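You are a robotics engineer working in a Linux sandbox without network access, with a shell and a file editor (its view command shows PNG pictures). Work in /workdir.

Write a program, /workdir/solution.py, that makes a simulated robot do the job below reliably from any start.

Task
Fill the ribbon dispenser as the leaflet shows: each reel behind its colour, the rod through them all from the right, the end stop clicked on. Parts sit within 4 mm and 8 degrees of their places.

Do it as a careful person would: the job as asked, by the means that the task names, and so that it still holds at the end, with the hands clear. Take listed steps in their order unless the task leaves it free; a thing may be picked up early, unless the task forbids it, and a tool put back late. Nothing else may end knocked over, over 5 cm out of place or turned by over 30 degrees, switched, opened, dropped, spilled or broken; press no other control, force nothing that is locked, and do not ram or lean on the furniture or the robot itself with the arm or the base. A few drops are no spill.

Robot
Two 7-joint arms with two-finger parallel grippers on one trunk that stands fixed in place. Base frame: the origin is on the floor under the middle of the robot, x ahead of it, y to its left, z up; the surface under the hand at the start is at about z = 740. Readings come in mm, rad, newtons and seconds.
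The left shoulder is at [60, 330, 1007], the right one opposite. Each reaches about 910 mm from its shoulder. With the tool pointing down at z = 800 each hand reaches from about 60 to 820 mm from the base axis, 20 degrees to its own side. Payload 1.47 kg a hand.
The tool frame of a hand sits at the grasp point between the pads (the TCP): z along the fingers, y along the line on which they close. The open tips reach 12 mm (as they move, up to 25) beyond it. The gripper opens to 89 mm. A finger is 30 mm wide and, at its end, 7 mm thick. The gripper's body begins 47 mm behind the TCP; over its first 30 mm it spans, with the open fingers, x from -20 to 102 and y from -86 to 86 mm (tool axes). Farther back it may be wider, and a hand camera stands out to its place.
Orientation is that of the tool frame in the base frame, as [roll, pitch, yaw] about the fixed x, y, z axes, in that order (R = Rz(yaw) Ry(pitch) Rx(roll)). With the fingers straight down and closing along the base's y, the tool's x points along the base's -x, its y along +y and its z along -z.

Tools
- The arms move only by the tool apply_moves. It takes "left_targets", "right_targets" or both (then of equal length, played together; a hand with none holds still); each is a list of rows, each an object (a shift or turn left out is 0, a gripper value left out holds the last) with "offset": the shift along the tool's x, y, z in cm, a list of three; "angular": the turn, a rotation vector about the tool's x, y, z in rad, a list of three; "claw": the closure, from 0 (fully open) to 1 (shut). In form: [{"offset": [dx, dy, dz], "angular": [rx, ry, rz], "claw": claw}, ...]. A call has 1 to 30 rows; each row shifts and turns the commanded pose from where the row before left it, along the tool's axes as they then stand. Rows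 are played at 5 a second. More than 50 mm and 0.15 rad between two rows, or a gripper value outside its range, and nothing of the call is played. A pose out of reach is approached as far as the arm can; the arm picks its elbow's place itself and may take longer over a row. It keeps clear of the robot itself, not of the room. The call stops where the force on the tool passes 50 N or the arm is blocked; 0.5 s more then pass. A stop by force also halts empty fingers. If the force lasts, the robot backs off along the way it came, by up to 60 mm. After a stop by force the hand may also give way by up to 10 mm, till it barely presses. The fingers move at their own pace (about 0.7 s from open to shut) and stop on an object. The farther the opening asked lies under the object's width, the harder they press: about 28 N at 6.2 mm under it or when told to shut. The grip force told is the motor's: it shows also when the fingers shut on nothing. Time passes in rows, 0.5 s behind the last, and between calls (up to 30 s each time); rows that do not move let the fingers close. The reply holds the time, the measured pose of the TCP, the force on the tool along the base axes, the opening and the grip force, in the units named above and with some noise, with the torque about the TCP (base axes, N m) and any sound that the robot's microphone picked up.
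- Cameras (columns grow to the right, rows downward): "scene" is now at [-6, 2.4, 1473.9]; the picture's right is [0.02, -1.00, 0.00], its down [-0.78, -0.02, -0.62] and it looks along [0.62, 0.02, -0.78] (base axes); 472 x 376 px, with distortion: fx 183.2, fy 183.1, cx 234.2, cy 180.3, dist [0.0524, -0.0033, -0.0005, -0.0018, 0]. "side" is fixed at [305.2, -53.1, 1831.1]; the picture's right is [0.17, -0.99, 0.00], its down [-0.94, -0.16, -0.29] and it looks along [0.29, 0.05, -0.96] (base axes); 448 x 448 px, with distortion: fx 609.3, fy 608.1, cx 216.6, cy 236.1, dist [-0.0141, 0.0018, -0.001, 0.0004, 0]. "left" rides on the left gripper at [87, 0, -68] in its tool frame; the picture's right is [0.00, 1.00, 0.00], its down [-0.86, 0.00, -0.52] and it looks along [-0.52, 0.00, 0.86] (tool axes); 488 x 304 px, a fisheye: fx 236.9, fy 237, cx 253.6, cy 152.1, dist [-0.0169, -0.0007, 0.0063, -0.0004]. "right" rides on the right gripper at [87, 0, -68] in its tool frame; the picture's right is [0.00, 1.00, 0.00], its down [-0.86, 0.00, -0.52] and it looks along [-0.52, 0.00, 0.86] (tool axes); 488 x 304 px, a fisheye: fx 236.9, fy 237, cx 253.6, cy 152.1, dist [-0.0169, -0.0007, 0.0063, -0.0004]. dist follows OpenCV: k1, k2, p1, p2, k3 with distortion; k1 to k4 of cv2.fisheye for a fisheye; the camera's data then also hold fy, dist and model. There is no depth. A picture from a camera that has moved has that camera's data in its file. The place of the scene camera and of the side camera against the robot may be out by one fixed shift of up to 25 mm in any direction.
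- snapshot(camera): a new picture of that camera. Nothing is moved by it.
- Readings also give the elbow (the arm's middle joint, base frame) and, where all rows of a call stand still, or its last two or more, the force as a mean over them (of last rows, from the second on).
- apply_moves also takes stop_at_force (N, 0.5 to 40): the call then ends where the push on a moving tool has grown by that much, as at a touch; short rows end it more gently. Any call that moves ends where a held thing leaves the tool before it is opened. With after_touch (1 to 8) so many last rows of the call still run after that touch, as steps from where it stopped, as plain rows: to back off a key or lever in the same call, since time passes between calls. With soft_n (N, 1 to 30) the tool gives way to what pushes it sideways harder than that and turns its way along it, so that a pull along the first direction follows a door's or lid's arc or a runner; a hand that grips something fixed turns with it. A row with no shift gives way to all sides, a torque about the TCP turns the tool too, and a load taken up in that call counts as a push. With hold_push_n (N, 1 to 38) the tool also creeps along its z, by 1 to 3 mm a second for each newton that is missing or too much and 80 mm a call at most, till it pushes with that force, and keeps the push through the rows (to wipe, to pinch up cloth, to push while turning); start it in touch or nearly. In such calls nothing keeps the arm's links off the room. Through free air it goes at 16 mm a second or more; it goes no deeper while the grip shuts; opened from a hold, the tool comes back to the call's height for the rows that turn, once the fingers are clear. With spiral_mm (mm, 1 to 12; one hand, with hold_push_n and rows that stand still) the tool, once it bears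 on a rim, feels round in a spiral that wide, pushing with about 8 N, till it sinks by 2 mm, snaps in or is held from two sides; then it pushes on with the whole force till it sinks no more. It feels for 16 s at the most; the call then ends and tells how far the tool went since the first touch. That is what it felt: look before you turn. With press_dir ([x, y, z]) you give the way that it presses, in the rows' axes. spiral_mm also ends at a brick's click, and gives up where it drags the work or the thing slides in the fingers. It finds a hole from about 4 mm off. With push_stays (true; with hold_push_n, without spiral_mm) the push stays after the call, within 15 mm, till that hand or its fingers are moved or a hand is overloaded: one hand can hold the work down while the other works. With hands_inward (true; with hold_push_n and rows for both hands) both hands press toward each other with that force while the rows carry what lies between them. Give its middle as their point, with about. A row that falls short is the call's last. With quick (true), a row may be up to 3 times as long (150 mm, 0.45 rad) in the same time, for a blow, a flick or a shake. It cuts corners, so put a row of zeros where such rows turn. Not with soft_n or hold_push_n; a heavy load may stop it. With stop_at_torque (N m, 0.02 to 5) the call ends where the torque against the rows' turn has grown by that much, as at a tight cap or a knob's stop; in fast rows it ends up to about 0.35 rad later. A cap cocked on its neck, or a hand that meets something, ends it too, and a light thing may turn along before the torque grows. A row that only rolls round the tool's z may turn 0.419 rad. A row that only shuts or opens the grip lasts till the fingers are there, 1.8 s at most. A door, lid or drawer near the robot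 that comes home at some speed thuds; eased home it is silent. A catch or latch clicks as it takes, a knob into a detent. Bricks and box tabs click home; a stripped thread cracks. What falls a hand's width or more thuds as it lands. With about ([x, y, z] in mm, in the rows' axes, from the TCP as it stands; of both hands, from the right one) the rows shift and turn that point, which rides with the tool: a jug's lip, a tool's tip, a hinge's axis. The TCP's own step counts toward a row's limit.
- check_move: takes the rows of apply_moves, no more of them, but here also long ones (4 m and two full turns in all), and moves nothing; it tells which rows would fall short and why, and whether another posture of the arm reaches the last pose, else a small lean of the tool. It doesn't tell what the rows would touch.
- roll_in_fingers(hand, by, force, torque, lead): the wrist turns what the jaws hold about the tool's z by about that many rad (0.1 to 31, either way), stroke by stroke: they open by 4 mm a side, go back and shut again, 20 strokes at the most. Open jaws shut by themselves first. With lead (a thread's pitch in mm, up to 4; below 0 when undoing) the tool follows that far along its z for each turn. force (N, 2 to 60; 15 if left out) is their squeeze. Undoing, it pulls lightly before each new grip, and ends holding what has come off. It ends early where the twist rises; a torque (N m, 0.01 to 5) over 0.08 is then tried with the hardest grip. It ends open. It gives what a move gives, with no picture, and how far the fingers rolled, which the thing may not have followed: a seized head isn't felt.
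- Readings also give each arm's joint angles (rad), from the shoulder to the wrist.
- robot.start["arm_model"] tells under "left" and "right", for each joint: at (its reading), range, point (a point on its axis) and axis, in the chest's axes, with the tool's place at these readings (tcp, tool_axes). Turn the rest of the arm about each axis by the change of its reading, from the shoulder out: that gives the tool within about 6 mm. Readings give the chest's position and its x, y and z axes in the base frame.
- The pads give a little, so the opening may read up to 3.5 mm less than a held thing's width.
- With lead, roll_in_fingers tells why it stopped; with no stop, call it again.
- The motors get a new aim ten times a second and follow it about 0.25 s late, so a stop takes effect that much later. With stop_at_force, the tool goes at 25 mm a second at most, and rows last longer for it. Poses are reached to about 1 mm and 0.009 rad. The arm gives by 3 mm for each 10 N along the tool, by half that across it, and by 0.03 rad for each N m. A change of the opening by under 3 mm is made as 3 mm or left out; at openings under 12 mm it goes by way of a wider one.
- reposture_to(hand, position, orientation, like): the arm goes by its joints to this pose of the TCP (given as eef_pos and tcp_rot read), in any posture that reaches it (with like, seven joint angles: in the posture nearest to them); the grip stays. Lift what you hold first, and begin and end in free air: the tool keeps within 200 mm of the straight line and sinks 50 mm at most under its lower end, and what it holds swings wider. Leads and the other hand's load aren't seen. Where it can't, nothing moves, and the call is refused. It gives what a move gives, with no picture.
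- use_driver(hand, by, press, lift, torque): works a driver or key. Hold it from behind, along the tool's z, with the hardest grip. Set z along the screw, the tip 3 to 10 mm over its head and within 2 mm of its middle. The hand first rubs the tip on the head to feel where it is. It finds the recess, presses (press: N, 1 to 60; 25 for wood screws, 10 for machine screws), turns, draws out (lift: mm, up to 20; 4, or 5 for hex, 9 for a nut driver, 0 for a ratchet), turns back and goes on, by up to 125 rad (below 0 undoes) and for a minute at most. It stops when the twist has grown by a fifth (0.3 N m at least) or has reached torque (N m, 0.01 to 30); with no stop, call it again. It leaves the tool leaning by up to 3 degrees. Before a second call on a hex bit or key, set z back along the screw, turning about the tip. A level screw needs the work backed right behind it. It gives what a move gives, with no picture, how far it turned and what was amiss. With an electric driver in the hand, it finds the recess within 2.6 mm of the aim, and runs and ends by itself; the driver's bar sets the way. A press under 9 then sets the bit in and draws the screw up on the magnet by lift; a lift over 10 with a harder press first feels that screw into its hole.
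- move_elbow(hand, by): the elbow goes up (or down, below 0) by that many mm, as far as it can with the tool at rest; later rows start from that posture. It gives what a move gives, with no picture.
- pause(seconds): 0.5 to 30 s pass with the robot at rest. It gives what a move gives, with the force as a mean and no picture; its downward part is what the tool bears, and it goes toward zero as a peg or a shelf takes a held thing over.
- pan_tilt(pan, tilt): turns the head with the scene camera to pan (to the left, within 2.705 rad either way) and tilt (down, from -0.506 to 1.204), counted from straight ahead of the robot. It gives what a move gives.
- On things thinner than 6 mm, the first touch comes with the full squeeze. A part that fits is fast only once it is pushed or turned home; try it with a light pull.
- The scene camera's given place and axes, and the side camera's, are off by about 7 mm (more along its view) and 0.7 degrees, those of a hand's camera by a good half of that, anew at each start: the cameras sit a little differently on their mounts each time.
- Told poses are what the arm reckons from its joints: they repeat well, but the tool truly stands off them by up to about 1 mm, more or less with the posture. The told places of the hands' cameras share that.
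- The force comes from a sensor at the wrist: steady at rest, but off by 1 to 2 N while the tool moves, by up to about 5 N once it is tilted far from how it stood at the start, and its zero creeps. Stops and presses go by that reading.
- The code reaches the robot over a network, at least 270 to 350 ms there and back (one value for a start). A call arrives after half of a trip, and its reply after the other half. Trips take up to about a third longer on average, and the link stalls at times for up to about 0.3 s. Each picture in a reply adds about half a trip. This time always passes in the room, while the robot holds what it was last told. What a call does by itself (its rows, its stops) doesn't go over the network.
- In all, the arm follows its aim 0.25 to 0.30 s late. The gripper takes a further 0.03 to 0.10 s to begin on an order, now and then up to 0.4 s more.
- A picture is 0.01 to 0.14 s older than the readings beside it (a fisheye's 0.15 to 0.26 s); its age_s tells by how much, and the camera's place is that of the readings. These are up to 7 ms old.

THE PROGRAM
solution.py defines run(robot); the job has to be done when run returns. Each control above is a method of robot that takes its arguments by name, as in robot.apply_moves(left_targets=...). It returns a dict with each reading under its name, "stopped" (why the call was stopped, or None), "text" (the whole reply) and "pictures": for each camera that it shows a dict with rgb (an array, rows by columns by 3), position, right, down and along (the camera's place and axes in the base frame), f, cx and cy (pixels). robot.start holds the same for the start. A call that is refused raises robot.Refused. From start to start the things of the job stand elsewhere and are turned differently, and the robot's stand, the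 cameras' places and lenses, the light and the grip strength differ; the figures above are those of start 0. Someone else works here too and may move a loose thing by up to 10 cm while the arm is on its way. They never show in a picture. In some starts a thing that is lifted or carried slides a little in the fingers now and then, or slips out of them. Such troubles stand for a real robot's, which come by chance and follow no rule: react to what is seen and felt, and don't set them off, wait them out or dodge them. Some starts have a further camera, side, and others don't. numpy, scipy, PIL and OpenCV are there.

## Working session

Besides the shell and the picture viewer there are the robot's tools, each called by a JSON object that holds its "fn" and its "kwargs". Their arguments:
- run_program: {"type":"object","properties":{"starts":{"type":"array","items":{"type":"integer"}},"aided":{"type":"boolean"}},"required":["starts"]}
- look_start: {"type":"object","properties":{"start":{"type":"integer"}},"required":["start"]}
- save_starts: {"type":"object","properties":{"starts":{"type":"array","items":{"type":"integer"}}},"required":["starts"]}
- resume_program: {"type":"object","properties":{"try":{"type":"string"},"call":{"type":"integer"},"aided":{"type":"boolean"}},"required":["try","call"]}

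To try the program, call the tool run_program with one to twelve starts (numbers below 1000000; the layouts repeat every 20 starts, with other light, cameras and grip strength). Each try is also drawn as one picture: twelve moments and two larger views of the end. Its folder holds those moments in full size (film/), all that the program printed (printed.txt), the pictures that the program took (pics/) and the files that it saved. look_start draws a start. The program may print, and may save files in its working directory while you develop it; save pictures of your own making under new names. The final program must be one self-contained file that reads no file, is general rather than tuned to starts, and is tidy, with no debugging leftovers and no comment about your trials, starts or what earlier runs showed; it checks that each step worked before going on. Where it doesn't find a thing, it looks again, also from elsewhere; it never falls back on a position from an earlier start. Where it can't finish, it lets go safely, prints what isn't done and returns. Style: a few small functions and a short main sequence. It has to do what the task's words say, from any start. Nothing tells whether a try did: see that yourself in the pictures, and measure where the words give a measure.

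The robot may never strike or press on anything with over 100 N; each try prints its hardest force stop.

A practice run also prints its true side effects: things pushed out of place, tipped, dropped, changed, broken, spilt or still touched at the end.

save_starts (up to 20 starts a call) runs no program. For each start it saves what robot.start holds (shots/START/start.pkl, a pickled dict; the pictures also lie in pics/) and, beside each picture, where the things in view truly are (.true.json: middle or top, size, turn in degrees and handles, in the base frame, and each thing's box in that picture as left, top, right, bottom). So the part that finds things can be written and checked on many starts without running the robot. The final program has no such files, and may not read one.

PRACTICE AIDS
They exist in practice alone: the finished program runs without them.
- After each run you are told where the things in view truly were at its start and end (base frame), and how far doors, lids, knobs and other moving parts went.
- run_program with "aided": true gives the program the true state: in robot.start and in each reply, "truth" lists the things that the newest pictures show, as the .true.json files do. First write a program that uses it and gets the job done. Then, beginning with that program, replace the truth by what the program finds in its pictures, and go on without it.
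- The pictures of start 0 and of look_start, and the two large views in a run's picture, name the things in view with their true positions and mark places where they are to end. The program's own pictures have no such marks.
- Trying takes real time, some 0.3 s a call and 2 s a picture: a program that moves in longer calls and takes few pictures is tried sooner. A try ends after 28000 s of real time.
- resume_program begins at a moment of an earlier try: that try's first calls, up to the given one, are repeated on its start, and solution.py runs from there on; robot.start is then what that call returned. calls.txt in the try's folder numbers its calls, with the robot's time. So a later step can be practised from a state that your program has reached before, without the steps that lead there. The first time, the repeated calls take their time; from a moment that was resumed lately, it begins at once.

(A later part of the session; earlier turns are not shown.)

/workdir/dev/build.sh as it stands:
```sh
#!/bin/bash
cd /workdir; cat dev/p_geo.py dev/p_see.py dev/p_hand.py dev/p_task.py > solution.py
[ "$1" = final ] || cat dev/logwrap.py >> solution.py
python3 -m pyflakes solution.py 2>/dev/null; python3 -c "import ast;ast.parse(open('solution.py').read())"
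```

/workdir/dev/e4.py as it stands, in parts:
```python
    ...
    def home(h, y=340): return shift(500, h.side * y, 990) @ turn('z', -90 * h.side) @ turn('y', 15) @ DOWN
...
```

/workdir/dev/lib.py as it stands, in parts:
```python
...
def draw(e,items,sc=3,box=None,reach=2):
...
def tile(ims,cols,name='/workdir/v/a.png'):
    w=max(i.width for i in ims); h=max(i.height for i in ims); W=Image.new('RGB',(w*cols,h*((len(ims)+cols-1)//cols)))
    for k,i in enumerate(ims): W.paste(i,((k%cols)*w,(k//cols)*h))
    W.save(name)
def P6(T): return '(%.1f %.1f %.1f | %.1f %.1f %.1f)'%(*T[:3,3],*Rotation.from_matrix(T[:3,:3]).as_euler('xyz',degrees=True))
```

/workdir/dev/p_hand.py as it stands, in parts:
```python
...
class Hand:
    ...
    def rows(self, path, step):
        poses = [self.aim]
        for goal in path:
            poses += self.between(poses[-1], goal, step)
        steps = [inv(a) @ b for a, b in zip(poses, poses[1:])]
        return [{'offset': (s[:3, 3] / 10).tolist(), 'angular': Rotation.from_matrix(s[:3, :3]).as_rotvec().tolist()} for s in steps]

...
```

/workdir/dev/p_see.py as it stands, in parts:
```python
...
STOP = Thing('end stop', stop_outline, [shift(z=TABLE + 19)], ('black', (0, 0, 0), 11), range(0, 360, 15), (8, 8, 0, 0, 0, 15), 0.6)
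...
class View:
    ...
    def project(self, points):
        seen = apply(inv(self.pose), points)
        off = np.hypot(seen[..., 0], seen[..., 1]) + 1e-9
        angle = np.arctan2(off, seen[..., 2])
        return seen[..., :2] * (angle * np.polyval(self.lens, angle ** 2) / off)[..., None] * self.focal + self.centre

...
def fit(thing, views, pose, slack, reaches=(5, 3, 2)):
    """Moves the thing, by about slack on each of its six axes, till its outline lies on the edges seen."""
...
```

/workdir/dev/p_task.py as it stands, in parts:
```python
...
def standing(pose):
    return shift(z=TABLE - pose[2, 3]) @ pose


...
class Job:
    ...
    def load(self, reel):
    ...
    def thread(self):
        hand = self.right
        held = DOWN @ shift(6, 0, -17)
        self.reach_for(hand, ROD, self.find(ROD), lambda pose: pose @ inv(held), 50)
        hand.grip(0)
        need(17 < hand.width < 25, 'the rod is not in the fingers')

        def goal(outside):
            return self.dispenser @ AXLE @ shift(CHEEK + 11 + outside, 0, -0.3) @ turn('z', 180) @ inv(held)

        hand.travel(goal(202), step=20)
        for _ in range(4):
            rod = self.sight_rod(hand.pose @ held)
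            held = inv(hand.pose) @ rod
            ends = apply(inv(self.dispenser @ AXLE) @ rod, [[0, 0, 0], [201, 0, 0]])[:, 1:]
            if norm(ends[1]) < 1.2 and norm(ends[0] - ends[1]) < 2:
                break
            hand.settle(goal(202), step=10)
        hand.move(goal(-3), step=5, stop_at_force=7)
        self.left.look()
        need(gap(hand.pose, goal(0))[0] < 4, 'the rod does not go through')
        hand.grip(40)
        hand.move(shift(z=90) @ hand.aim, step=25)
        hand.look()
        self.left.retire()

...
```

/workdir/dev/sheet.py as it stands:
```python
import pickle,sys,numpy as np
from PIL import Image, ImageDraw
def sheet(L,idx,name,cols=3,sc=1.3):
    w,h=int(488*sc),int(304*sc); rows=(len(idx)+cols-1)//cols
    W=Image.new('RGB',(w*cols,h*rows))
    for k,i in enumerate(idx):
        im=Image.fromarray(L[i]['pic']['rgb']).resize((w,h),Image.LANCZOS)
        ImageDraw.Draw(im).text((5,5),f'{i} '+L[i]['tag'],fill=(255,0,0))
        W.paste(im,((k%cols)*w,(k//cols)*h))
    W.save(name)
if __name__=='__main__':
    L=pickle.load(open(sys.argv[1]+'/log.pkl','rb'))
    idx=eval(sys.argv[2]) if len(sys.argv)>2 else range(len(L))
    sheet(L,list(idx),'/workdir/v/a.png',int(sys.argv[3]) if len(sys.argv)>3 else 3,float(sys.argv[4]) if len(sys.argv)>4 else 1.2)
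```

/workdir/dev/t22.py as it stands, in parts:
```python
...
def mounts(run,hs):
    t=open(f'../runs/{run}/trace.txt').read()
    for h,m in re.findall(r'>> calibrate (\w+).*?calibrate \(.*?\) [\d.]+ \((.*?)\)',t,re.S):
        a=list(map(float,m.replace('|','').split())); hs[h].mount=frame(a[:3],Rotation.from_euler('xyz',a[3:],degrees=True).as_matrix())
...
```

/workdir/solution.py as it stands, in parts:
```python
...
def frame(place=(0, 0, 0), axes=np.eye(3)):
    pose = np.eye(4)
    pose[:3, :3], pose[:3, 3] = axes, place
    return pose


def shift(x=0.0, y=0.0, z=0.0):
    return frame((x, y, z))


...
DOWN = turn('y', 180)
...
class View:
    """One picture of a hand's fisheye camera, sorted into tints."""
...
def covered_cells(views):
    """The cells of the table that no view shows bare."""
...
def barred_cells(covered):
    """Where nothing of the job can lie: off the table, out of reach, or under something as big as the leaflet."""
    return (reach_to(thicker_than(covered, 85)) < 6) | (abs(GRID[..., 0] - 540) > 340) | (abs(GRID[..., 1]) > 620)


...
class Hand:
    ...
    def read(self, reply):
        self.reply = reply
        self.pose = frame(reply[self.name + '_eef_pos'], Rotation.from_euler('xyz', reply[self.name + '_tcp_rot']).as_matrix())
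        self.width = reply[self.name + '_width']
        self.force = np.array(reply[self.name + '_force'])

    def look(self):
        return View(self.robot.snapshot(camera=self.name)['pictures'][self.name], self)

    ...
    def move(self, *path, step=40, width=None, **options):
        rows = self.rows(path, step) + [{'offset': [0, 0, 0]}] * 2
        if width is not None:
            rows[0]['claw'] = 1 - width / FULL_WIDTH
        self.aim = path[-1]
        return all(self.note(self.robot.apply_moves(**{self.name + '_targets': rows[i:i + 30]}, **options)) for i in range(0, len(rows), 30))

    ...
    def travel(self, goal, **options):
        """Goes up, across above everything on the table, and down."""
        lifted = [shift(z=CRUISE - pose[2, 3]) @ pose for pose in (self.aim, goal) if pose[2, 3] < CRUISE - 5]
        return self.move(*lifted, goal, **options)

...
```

View /workdir/v/a.png

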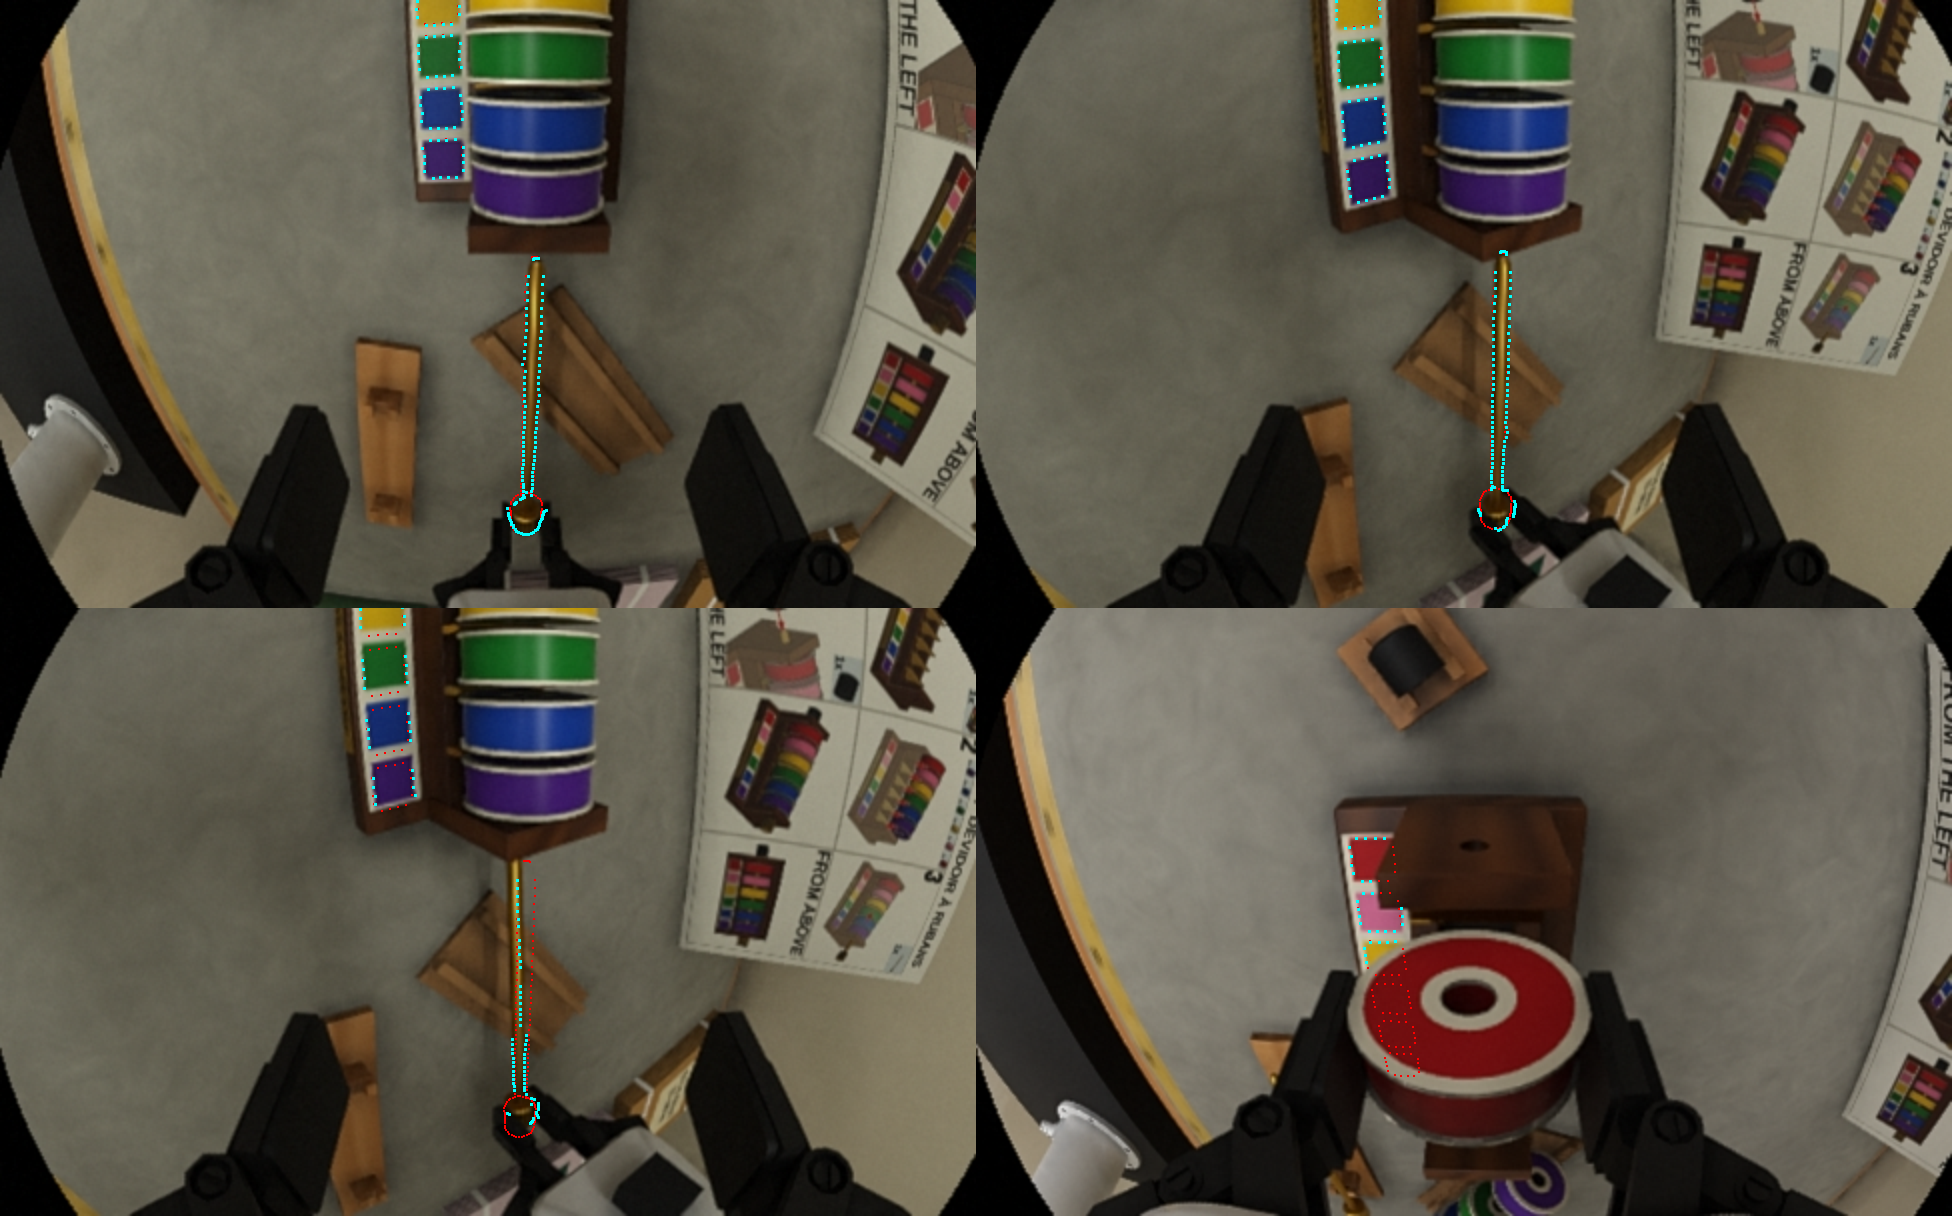

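```bash
cd /workdir/dev
cat >> lib.py <<'E'
import re
def PP(s):
    a=list(map(float,s.replace('|','').split())); return frame(a[:3],Rotation.from_euler('xyz',a[3:],degrees=True).as_matrix())
def mounts(run,hs):
    t=open(f'/workdir/runs/{run}/trace.txt').read()
    for h,m in re.findall(r'>> calibrate (\w+).*?calibrate \(.*?\) [\d.]+ \((.*?)\)',t,re.S): hs[h].mount=PP(m)
E
cat > res.sh <<'E'
#!/bin/bash
# res.sh RUN CALL 'code'
cd /workdir; dev/build.sh
cat >> solution.py <<F

def _run(robot):
    import re
    def PP(s):
        a=list(map(float,s.replace('|','').split())); return frame(a[:3],Rotation.from_euler('xyz',a[3:],degrees=True).as_matrix())
    job=Job(robot); hs={'left':job.left,'right':job.right}
    t=open('/workdir/runs/$1/trace.txt').read().split('\n#%d ' % ($2+1))[0]
    for h,m in re.findall(r'>> calibrate (\w+).*?calibrate \(.*?\) [\d.]+ \((.*?)\)',t,re.S): hs[h].mount=PP(m)
    job.dispenser=standing(PP(re.findall(r'fit dispenser \((.*?)\)',t)[-1]))
    L=_pk.load(open('/workdir/runs/$1/log.pkl','rb'))
    job.views=[View(e['pic'],hs[e['cam']]) for e in L[:6]]; job.covered=covered_cells(job.views); job.barred=barred_cells(job.covered)
    $3
F
E
chmod +x res.sh
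python3 - <<'E'
s=open('p_task.py').read()
s=s.replace('''        hand.move(goal(-3), step=5, stop_at_force=7)
        self.left.look()
''','''        hand.move(goal(165), step=5, stop_at_force=5)
        self.left.look()
        self.left.travel(self.dispenser @ shift(-70, 0, 175) @ DOWN)
        hand.move(goal(-3), step=5, stop_at_force=7)
        self.left.look()
''')
open('p_task.py','w').write(s)
E
./res.sh 008_start0 190 'pass'; grep -n -B3 ">> thread" ../runs/008_start0/trace.txt ../runs/008_start3/trace.txt| cut -c1-150; tail -3 ../runs/008_start0/calls.txt; sed -n '178,182p' ../runs/008_start0/calls.txt | cut -c1-120; ./res.sh 008_start0 180 'job.thread(); job.cap(); job.left.retire()'
```

```text
../runs/008_start0/trace.txt-268-#178 t=314.5 apply r[11] p=[498.1, -339.0, 992.2] F=[0.3, -0.3, 0.2] w=65.5 g=0.0  
../runs/008_start0/trace.txt-269-#179 t=316.2 apply r[3] p=[498.1, -339.3, 992.2] F=[0.1, -0.1, 0.2] w=88.7 g=0.0  
../runs/008_start0/trace.txt-270-#180 t=317.8 apply r[3] p=[500.1, -339.3, 990.1] F=[0.1, 0.5, 0.1] w=88.7 g=0.0  
../runs/008_start0/trace.txt:271:>> thread
--
../runs/008_start3/trace.txt-269-#179 t=319.9 apply r[12] p=[502.1, -340.6, 990.2] F=[-0.3, -0.8, -0.4] w=65.7 g=0.0  
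../runs/008_start3/trace.txt-270-#180 t=321.8 apply r[3] p=[502.3, -340.4, 990.2] F=[-0.2, -0.8, -0.4] w=88.8 g=0.0  
../runs/008_start3/trace.txt-271-#181 t=323.2 apply r[3] p=[500.3, -340.4, 990.2] F=[-0.3, -1.0, -0.4] w=88.8 g=0.0  
../runs/008_start3/trace.txt:272:>> thread
201 363.3 s apply_moves
202 366.0 s apply_moves
203 366.4 s snapshot
178 314.5 s apply_moves
179 316.2 s apply_moves
180 317.8 s apply_moves
181 323.2 s apply_moves
182 323.5 s snapshot
```

{"fn": "resume_program", "kwargs": {"try": "008_start0", "call": 180, "aided": true}}

```text
start 0: the program ran to its end; ended at 455 s after 76 calls; force stops 0; side effects: none; picture: runs/009_start0/film.png
truly, at the start (base frame, mm): ribbon dispenser middle [623.0, 28.0, 780.0], turned -15.0 degrees; pink satin reel middle [655.0, 303.0, 775.0], turned 58.0 degrees; yellow satin reel middle [626.0, 256.0, 775.0], turned 58.0 degrees; red satin reel middle [597.0, 209.0, 775.0], turned 58.0 degrees; purple satin reel middle [651.0, -145.0, 775.0], turned 86.0 degrees; green satin reel middle [647.0, -200.0, 775.0], turned 86.0 degrees; blue satin reel middle [643.0, -255.0, 775.0], turned 86.0 degrees; dispenser rod middle [418.0, -178.0, 768.0], turned -14.0 degrees; end stop middle [464.0, 134.0, 759.0], turned -178.0 degrees; notions box middle [330.0, -622.0, 800.0], turned 180.0 degrees; tissue paper pack middle [595.0, -560.0, 752.0], turned -93.0 degrees; cap rest middle [465.0, 134.0, 746.0], turned -87.0 degrees; reel holder middle [626.0, 256.0, 746.0], turned -122.0 degrees
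truly, at the end (base frame, mm): ribbon dispenser middle [567.0, 12.0, 780.0], turned -90.0 degrees; pink satin reel middle [575.0, 50.0, 798.0], turned 0.0 degrees; yellow satin reel middle [575.0, 24.0, 798.0], turned 0.0 degrees; red satin reel middle [574.0, 76.0, 798.0], turned -4.0 degrees; purple satin reel middle [575.0, -53.0, 798.0], turned -62.0 degrees; green satin reel middle [575.0, -2.0, 798.0], turned 0.0 degrees; blue satin reel middle [575.0, -28.0, 798.0], turned -180.0 degrees; dispenser rod middle [575.0, 8.0, 799.0], turned 0.0 degrees; end stop middle [575.0, 113.0, 799.0], turned -180.0 degrees; reel holder middle [627.0, 255.0, 746.0], turned -122.0 degrees; rod rest middle [419.0, -172.0, 755.0], turned -104.0 degrees; reel holder middle [648.0, -200.0, 746.0], turned -95.0 degrees; cap rest middle [465.0, 134.0, 746.0], turned -87.0 degrees; tissue paper pack middle [595.0, -560.0, 752.0], turned -93.0 degrees; notions box middle [330.0, -622.0, 800.0], turned 180.0 degrees; paper bag pack middle [595.0, 660.0, 755.0], turned -88.0 degrees
```

```bash
cd /workdir; sed -n '/>> sight_rod/,$p' runs/009_start0/trace.txt | cut -c1-270; python3 dev/sheet.py runs/009_start0 "range(4,16)" 3 1.3
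```

```text
>> sight_rod
#10 t=342.5 apply l[14] p=[567.8, -92.8, 923.1] F=[0.3, -0.2, -0.3] w=88.7 g=0.0  
#11 snap left -> pic 2 sight_rod 
#12 t=345.7 apply l[8] p=[491.0, -92.8, 897.4] F=[0.8, -0.6, 0.3] w=88.7 g=0.0  
#13 snap left -> pic 3 sight_rod 
    fit dispenser (568.5 1.3 740.0 | 0.00 0.00 -89.95) 0.98/118
    fit rod (575.3 -300.5 799.0 | -0.02 -0.28 89.98) 0.73/197
#14 t=349.2 apply r[10] p=[577.2, -267.6, 815.9] F=[-0.1, -0.1, -1.2] w=21.6 g=27.7 {'stop_at_force': 5} 
#15 snap left -> pic 4 sight_rod 
#16 t=352.3 apply l[8] p=[568.5, 71.7, 914.5] F=[0.2, -0.2, -0.1] w=88.7 g=0.0  
#17 t=359.2 apply r[30] p=[576.5, -121.1, 815.9] F=[-0.1, -0.5, 0.6] w=21.6 g=28.2 {'stop_at_force': 7} 
#18 t=361.2 apply r[6] p=[576.9, -101.6, 816.1] F=[-0.7, -1.6, 3.0] w=21.6 g=27.2 {'stop_at_force': 7} 
#19 snap left -> pic 5 sight_rod 
#20 t=363.1 apply r[1] p=[577.0, -101.5, 815.1] F=[0.0, -0.1, 0.2] w=40.0 g=0.0  
#21 t=365.2 apply r[6] p=[576.6, -100.9, 905.5] F=[-0.1, 0.2, -0.1] w=40.0 g=0.0  
#22 snap right -> pic 6 sight_rod 
#23 t=368.6 apply l[10] p=[499.8, 340.1, 990.2] F=[0.0, -0.7, 0.2] w=88.7 g=0.0  
#24 t=370.1 apply l[3] p=[499.9, 339.9, 990.1] F=[0.0, -0.6, 0.2] w=88.7 g=0.1  
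>> cap
>> find end stop
    best_fix end stop (463.7 130.1 759.0 | 0.00 0.00 92.25)
>> reach_for left end stop
#25 t=372.9 apply l[9] p=[463.7, 138.8, 886.9] F=[0.4, -0.1, -0.2] w=46.1 g=0.1  
#26 snap left -> pic 7 reach_for left end stop
    fit end stop (464.6 131.7 759.0 | 0.00 0.00 93.12) 1.00/56
#27 t=375.1 apply l[4] p=[464.2, 140.4, 821.7] F=[0.4, -0.3, -0.3] w=46.1 g=0.0  
#28 t=376.6 apply l[3] p=[464.1, 139.6, 823.3] F=[0.2, -0.4, -0.4] w=46.1 g=0.0  
#29 t=378.1 apply l[3] p=[464.4, 139.7, 821.9] F=[0.2, -0.2, -0.2] w=46.1 g=0.1  
#30 snap left -> pic 8 reach_for left end stop
    fit end stop (464.6 131.3 759.0 | 0.00 0.00 93.09) 1.00/56
#31 t=380.1 apply l[3] p=[464.4, 139.6, 811.9] F=[0.2, -0.2, -0.2] w=46.1 g=0.2  
#32 t=382.8 apply l[6] p=[463.9, 139.5, 776.5] F=[0.4, -0.1, -0.3] w=46.1 g=0.0 {'stop_at_force': 5} 
#33 snap left -> pic 9 reach_for left end stop
#34 t=384.6 apply l[1] p=[464.1, 139.4, 776.8] F=[0.5, -0.1, 0.3] w=21.6 g=27.9  
#35 snap left -> pic 10 reach_for left end stop
#36 t=388.6 apply l[13] p=[567.9, 40.6, 929.0] F=[0.3, -0.1, -0.4] w=21.6 g=28.5  
#37 snap left -> pic 11 reach_for left end stop
    fit dispenser (567.9 1.2 740.0 | 0.00 0.00 -89.92) 1.00/91
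#38 t=391.1 apply r[5] p=[576.5, -135.6, 814.0] F=[0.1, 0.1, 0.3] w=0.0 g=22.9  
#39 snap right -> pic 12 reach_for left end stop
#40 t=394.1 apply r[7] p=[576.2, -122.8, 814.6] F=[-0.1, -1.0, -0.2] w=0.0 g=22.1 {'stop_at_force': 3} stopped in row 7 (right hand): the force on the tool changed by as much as was asked; the commanded pose now lies on the row's line, as far along as the tool got
#41 t=397.0 apply l[10] p=[575.2, 130.1, 817.1] F=[0.5, 0.0, -0.3] w=21.6 g=27.7  
#42 t=398.4 apply l[3] p=[575.3, 130.2, 817.3] F=[0.5, 0.0, -0.3] w=21.6 g=28.1  
#43 t=399.9 apply l[3] p=[575.4, 131.1, 818.5] F=[0.3, -0.5, -0.3] w=21.6 g=27.9  
#44 snap left -> pic 13 reach_for left end stop
#45 t=403.4 apply l[10] p=[575.5, 109.9, 818.0] F=[0.4, -0.3, -0.8] w=21.6 g=28.3 {'stop_at_force': 6} 
push (-100.6 7.8 59.5 | 0.21 -0.17 0.10) (124.0 8.1 74.6 | 179.98 -0.29 0.02)
#46 t=405.0 apply l[4] p=[575.7, 109.0, 817.6] F=[0.3, 2.2, -0.7] w=21.6 g=28.2 r[4] p=[576.3, -122.8, 814.6] F=[-0.1, -2.5, 0.2] w=0.0 g=22.0  
push (-99.8 8.0 59.1 | 0.21 -0.06 0.22) (124.0 8.2 74.6 | 179.98 -0.29 0.02)
#47 t=406.7 apply l[4] p=[575.8, 109.0, 818.2] F=[0.2, 3.5, -0.7] w=21.6 g=27.8 r[4] p=[576.5, -122.8, 814.6] F=[-0.7, -4.0, 0.7] w=0.0 g=21.9  
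push (-99.8 8.1 59.7 | 0.21 0.00 0.22) (124.0 8.4 74.6 | 179.91 -0.40 -0.09)
#48 t=408.4 apply l[4] p=[576.3, 108.9, 817.7] F=[0.0, 4.8, -0.7] w=21.6 g=28.5 r[4] p=[577.0, -122.9, 814.7] F=[-0.7, -5.1, 1.3] w=0.0 g=22.2  
push (-99.7 8.6 59.2 | 0.09 0.11 0.33) (124.1 8.9 74.7 | 179.91 -0.40 -0.09)
#49 t=410.0 apply l[4] p=[575.9, 108.9, 818.0] F=[0.4, 5.7, -0.7] w=21.6 g=27.4 r[4] p=[577.0, -122.9, 814.7] F=[0.4, -6.1, 0.8] w=0.0 g=22.1  
push (-99.8 8.2 59.5 | 0.09 0.23 0.39) (124.1 8.9 74.7 | 179.98 -0.40 -0.21)
#50 t=411.7 apply l[4] p=[576.2, 108.9, 817.7] F=[0.3, 7.1, -0.8] w=21.6 g=27.2 r[4] p=[577.2, -122.8, 814.7] F=[-1.7, -7.8, 2.0] w=0.0 g=21.9  
push (-99.8 8.5 59.2 | 0.09 0.29 0.39) (124.0 9.1 74.7 | 179.91 -0.52 -0.21)
#51 t=413.4 apply l[4] p=[576.2, 108.8, 817.7] F=[0.4, 8.2, -0.8] w=21.6 g=28.2 r[4] p=[577.2, -122.8, 814.7] F=[-0.9, -9.9, 1.9] w=0.0 g=22.1  
push (-99.7 8.5 59.2 | 0.09 0.29 0.50) (124.0 9.1 74.7 | 179.91 -0.63 -0.38)
#52 t=415.0 apply l[4] p=[576.4, 108.8, 817.7] F=[0.3, 9.3, -0.6] w=21.6 g=28.1 r[4] p=[577.2, -122.7, 814.8] F=[-1.4, -11.4, 2.5] w=0.0 g=22.3  
push (-99.7 8.7 59.1 | 0.09 0.40 0.62) (123.9 9.1 74.8 | 179.91 -0.63 -0.38)
#53 t=416.7 apply l[4] p=[576.6, 108.7, 817.6] F=[-0.2, 10.6, -0.5] w=21.6 g=28.0 r[4] p=[577.2, -122.7, 814.8] F=[-1.8, -12.7, 2.8] w=0.0 g=21.9  
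push (-99.7 8.9 59.0 | -0.02 0.52 0.62) (123.9 9.1 74.8 | 179.79 -0.69 -0.49)
#54 t=418.4 apply l[4] p=[576.7, 108.6, 817.4] F=[-0.9, 11.7, -0.2] w=21.6 g=28.0 r[4] p=[577.4, -122.7, 814.7] F=[-3.3, -14.3, 4.1] w=0.0 g=22.0  
push (-99.6 9.0 58.8 | -0.09 0.57 0.62) (123.9 9.3 74.7 | 179.68 -0.69 -0.49)
#55 t=420.1 apply l[4] p=[576.7, 108.6, 817.4] F=[-1.8, 13.2, 0.6] w=21.6 g=27.5 r[4] p=[577.4, -122.7, 814.7] F=[-2.5, -15.0, 3.8] w=0.0 g=21.8  
push (-99.6 9.0 58.8 | -0.09 0.69 0.73) (123.9 9.3 74.7 | 179.79 -0.69 -0.55)
#56 t=421.7 apply l[4] p=[576.2, 107.6, 817.2] F=[-2.9, 13.5, 0.9] w=22.0 g=27.8 r[4] p=[577.4, -122.7, 814.7] F=[-2.8, -16.4, 4.1] w=0.0 g=21.9  heard: snap
push (-98.6 8.4 58.6 | -0.21 0.69 0.62) (123.9 9.3 74.7 | 179.79 -0.80 -0.55)
#57 t=423.4 apply l[4] p=[576.2, 107.6, 817.2] F=[-2.5, 14.5, 1.0] w=22.0 g=28.3 r[4] p=[577.4, -122.7, 814.7] F=[-3.2, -17.8, 4.7] w=0.0 g=21.9  
push (-98.6 8.4 58.6 | -0.21 0.69 0.62) (123.9 9.3 74.7 | 179.79 -0.80 -0.67)
#58 t=425.1 apply l[4] p=[576.2, 107.6, 817.2] F=[-2.9, 15.7, 1.4] w=22.0 g=27.7 r[4] p=[577.4, -122.6, 814.8] F=[-3.6, -19.4, 4.8] w=0.0 g=21.8  
push (-98.6 8.4 58.6 | -0.21 0.80 0.73) (123.8 9.3 74.8 | 179.79 -0.92 -0.78)
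#59 t=426.7 apply l[4] p=[576.2, 107.5, 817.3] F=[-3.3, 16.9, 1.8] w=22.0 g=27.9 r[4] p=[577.4, -122.6, 814.8] F=[-4.0, -20.8, 5.4] w=0.0 g=22.1  
push (-98.6 8.4 58.7 | -0.21 0.92 0.73) (123.8 9.3 74.8 | 179.68 -0.92 -0.78)
#60 t=428.4 apply l[4] p=[576.3, 106.9, 817.2] F=[-3.8, 18.4, 2.2] w=22.0 g=28.3 r[4] p=[577.4, -122.6, 814.8] F=[-4.4, -21.8, 5.7] w=0.0 g=21.9  
push (-98.0 8.5 58.6 | -0.32 1.09 0.85) (123.8 9.3 74.8 | 179.68 -1.03 -0.90)
#61 t=430.1 apply l[4] p=[576.3, 106.2, 817.2] F=[-3.6, 18.6, 2.1] w=22.0 g=28.4 r[4] p=[577.4, -122.6, 814.8] F=[-4.9, -23.5, 6.2] w=0.0 g=22.7  
#62 snap left -> pic 14 reach_for left end stop
#63 t=432.3 apply l[4] p=[576.3, 106.2, 817.1] F=[-2.6, 15.6, 1.4] w=22.0 g=28.2 r[4] p=[577.5, -122.6, 814.8] F=[-4.3, -22.0, 5.9] w=0.0 g=21.9  
#64 t=433.9 apply l[4] p=[576.2, 106.3, 817.1] F=[-1.5, 13.1, 0.5] w=22.0 g=27.8 r[4] p=[577.5, -122.6, 814.8] F=[-3.5, -19.4, 4.8] w=0.0 g=22.1  
#65 t=435.6 apply l[4] p=[576.2, 106.3, 817.1] F=[-1.2, 11.9, 0.3] w=22.0 g=28.0 r[4] p=[577.4, -122.4, 814.7] F=[-2.6, -16.6, 4.2] w=0.0 g=22.1  
#66 t=437.1 apply l[1] p=[576.9, 106.3, 817.3] F=[0.4, 10.9, -0.7] w=39.2 g=0.1  
#67 t=438.9 apply l[5] p=[576.1, 99.6, 908.7] F=[0.3, -0.4, -0.1] w=39.6 g=0.1  
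#68 snap left -> pic 15 reach_for left end stop
#69 t=440.9 apply r[3] p=[575.1, -128.1, 815.9] F=[0.0, 0.2, 0.4] w=0.0 g=22.4  
#70 t=443.8 apply r[10] p=[500.4, -330.6, 988.0] F=[-0.2, 0.2, 0.4] w=0.0 g=22.8  
#71 t=445.9 apply r[3] p=[500.4, -330.5, 988.0] F=[-0.1, 0.4, 0.1] w=88.7 g=0.1  
#72 t=447.4 apply r[3] p=[500.6, -340.5, 990.1] F=[-0.4, 0.3, 0.3] w=88.7 g=0.1  
#73 t=450.0 apply l[9] p=[501.8, 334.9, 987.5] F=[0.0, -0.6, 0.1] w=39.6 g=0.0  
#74 t=451.9 apply l[3] p=[502.0, 334.7, 987.5] F=[0.1, -0.5, 0.0] w=88.4 g=0.0  
#75 t=453.3 apply l[3] p=[499.5, 340.0, 990.6] F=[0.0, -0.7, 0.0] w=88.4 g=0.1  
#76 t=454.8 apply l[3] p=[500.5, 339.9, 990.3] F=[-0.1, -0.5, 0.1] w=88.4 g=0.0  
```

View /workdir/v/a.png

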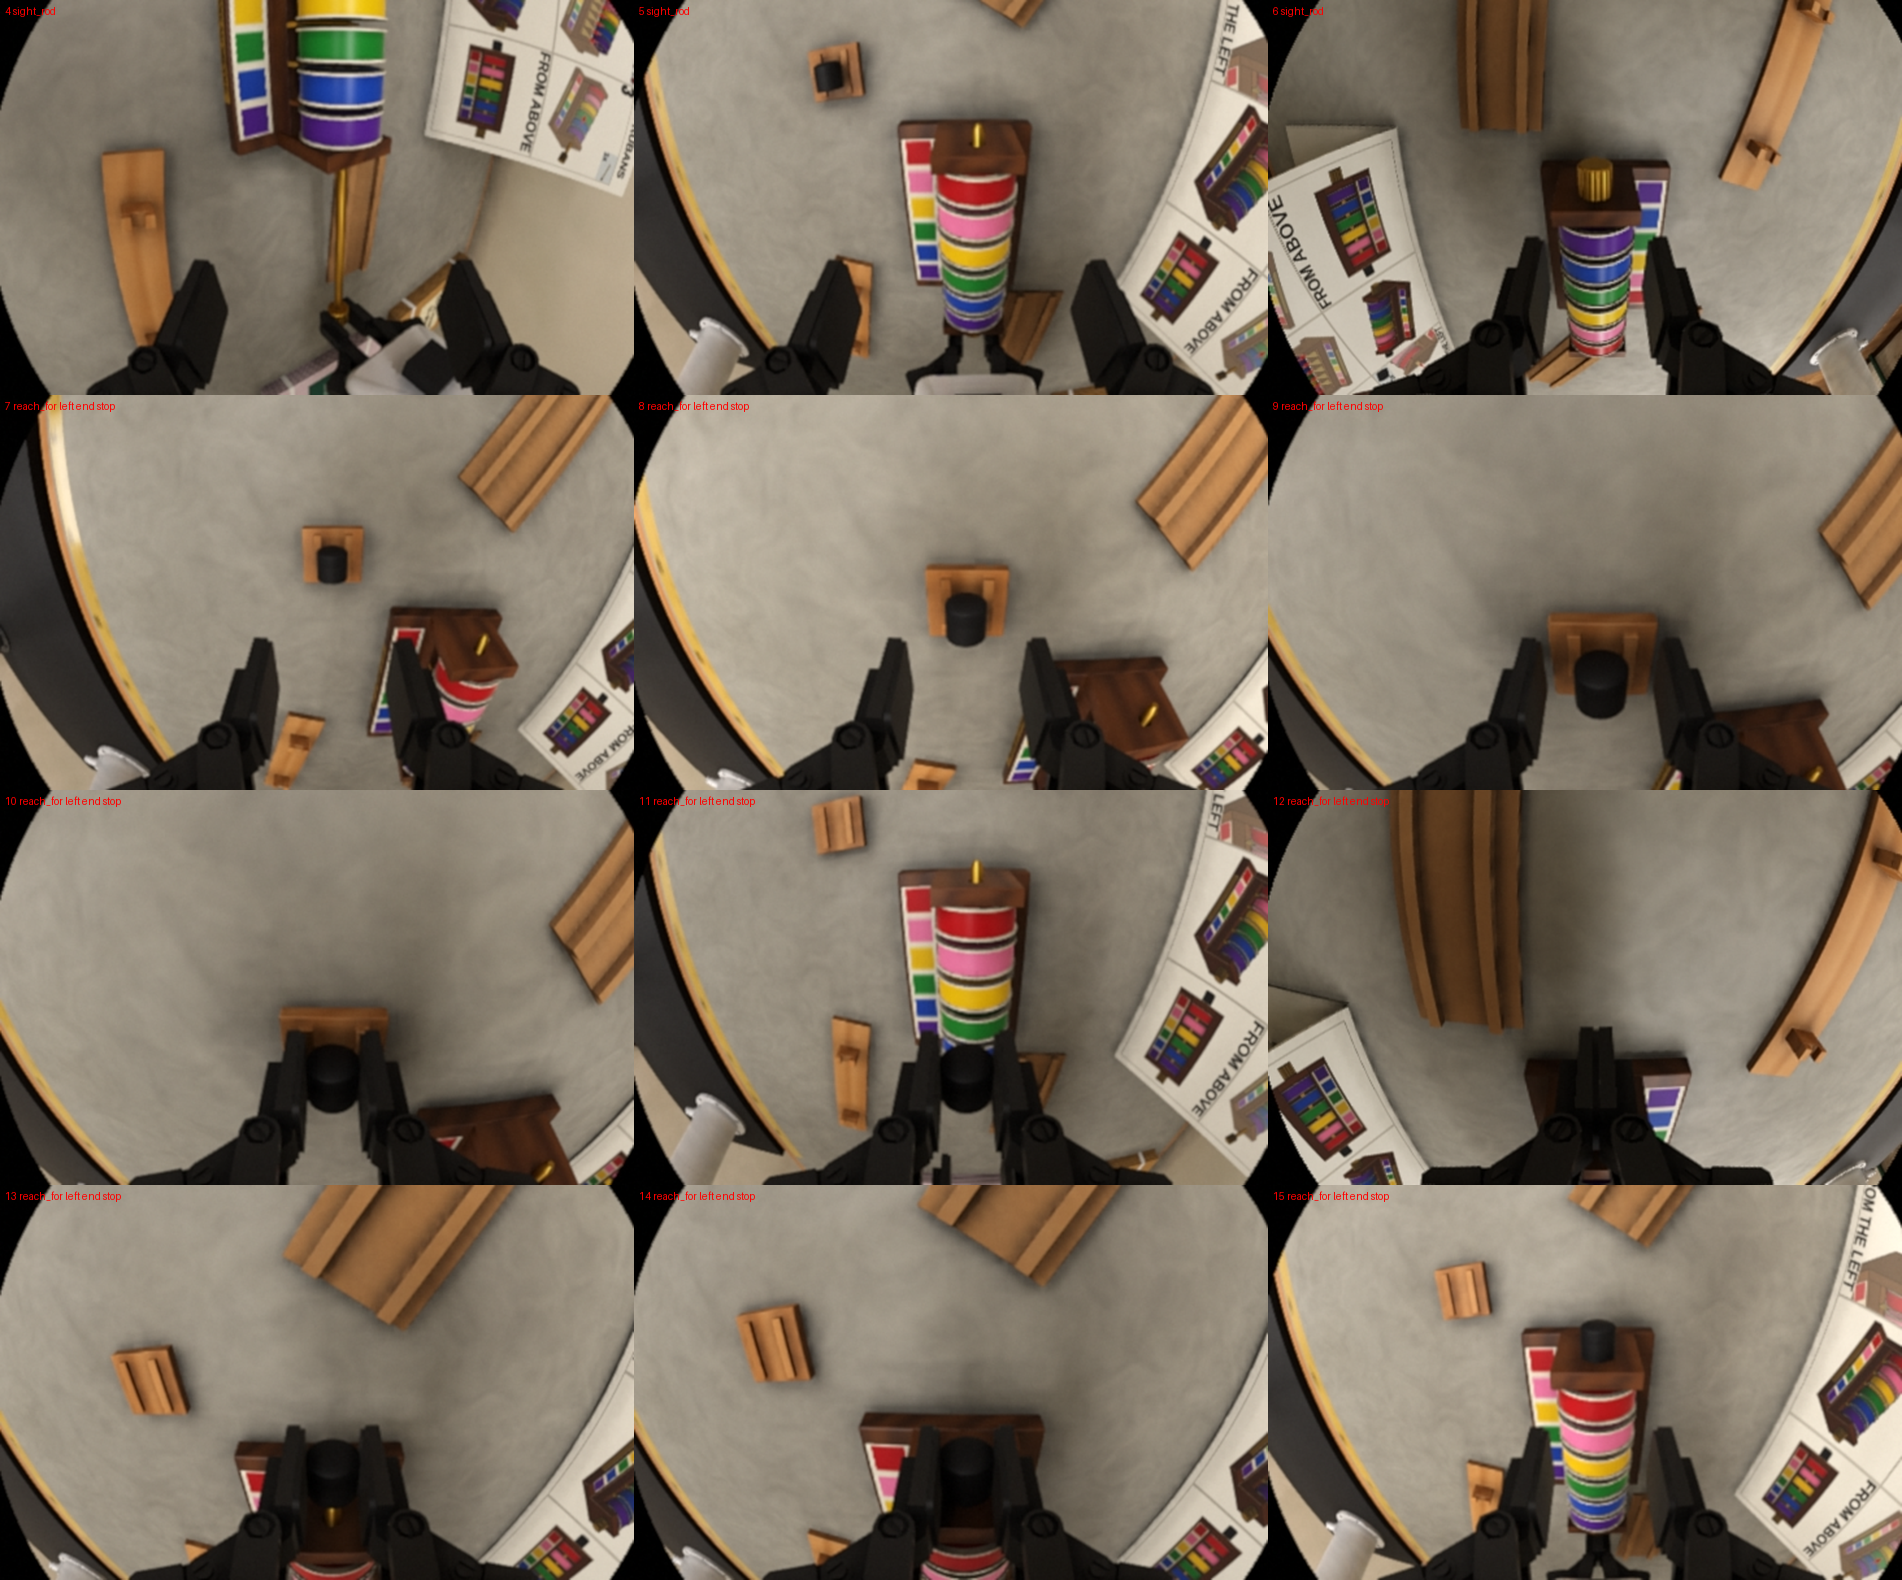

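```bash
cd /workdir/dev
cat > t23.py <<'E'
from lib import *
L,hs=load('009_start0'); mounts('008_start0',hs)
def HP(e,h): r=e['last']; return frame(r[h+'_eef_pos'],Rotation.from_euler('xyz',r[h+'_tcp_rot']).as_matrix())
held=DOWN@shift(8,0,-18.5); ims=[]
for i in (8,9,10,11,13,14,15):
    e=L[i]; v=e['view']; H_=HP(e,'left')
    P=H_@held if 9<=i<=14 else (PP('464.6 131.3 759.0 | 0.00 0.00 -86.9') if i==8 else PP('575 113 799|0 0 -90'))
    f=fit(STOP,[v],P,(4,1,2,0,4,1),(6,3,2)); print(i,P6(inv(DOWN)@inv(H_)@f.pose),P6(f.pose),f[1:])
    e['pic']['rgb']=(255*(e['pic']['rgb']/255)**0.45).astype(np.uint8)
    ims.append(draw(e,[(STOP,f.pose)],5,(480,480)))
L,hs=load('008_start0')
e=L[5]; e['pic']['rgb']=(255*(e['pic']['rgb']/255)**0.45).astype(np.uint8)
c=(e['view'].project(np.array([464,134,759.]))*10).astype(int); ims.append(Image.fromarray(e['pic']['rgb']).resize((4880,3040),Image.BICUBIC).crop((c[0]-240,c[1]-240,c[0]+240,c[1]+240)))
tile(ims,4)
E
python3 t23.py
```

```text
8 (7.4 -0.0 -64.3 | 0.2 0.2 0.1) (464.5 131.9 757.6 | 0.0 -0.0 -86.9) (np.float64(1.0), np.int64(56))
9 (7.8 0.3 -18.5 | -0.0 0.2 -0.2) (464.6 131.7 758.0 | -0.2 -0.1 -87.2) (np.float64(0.9821428571428571), np.int64(55))
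10 (7.6 0.2 -18.8 | -0.0 1.9 -0.1) (464.6 131.7 758.1 | -0.2 1.6 -87.1) (np.float64(0.9642857142857143), np.int64(54))
11 (7.7 0.4 -19.2 | -0.0 1.2 -0.3) (568.4 32.9 909.8 | 0.2 1.0 -90.4) (np.float64(0.9629629629629629), np.int64(52))
13 (7.3 0.0 -18.6 | 0.0 -0.4 -0.3) (575.5 123.8 799.9 | 0.2 -0.5 -90.0) (np.float64(0.9642857142857143), np.int64(54))
14 (5.7 -0.1 -18.5 | -0.0 -0.2 0.3) (576.2 100.9 798.6 | -0.3 0.9 -88.8) (np.float64(0.9423076923076923), np.int64(49))Traceback (most recent call last):
  File "/workdir/dev/t23.py", line 7, in <module>
    P=H_@held if 9<=i<=14 else (PP('464.6 131.3 759.0 | 0.00 0.00 -86.9') if i==8 else PP('575 113 799|0 0 -90'))
                                                                                       ~~^^^^^^^^^^^^^^^^^^^^^^^
  File "/workdir/dev/lib.py", line 38, in PP
    a=list(map(float,s.replace('|','').split())); return frame(a[:3],Rotation.from_euler('xyz',a[3:],degrees=True).as_matrix())
                                                                     ~~~~~~~~~~~~~~~~~~~^^^^^^^^^^^^^^^^^^^^^^^^^^
  File "scipy/spatial/transform/_rotation.pyx", line 1428, in scipy.spatial.transform._rotation.Rotation.from_euler
  File "scipy/spatial/transform/_rotation.pyx", line 541, in scipy.spatial.transform._rotation._format_angles
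ValueError: Expected `angles` to be at most 2-dimensional with width equal to number of axes specified, got (2,) for shape
```

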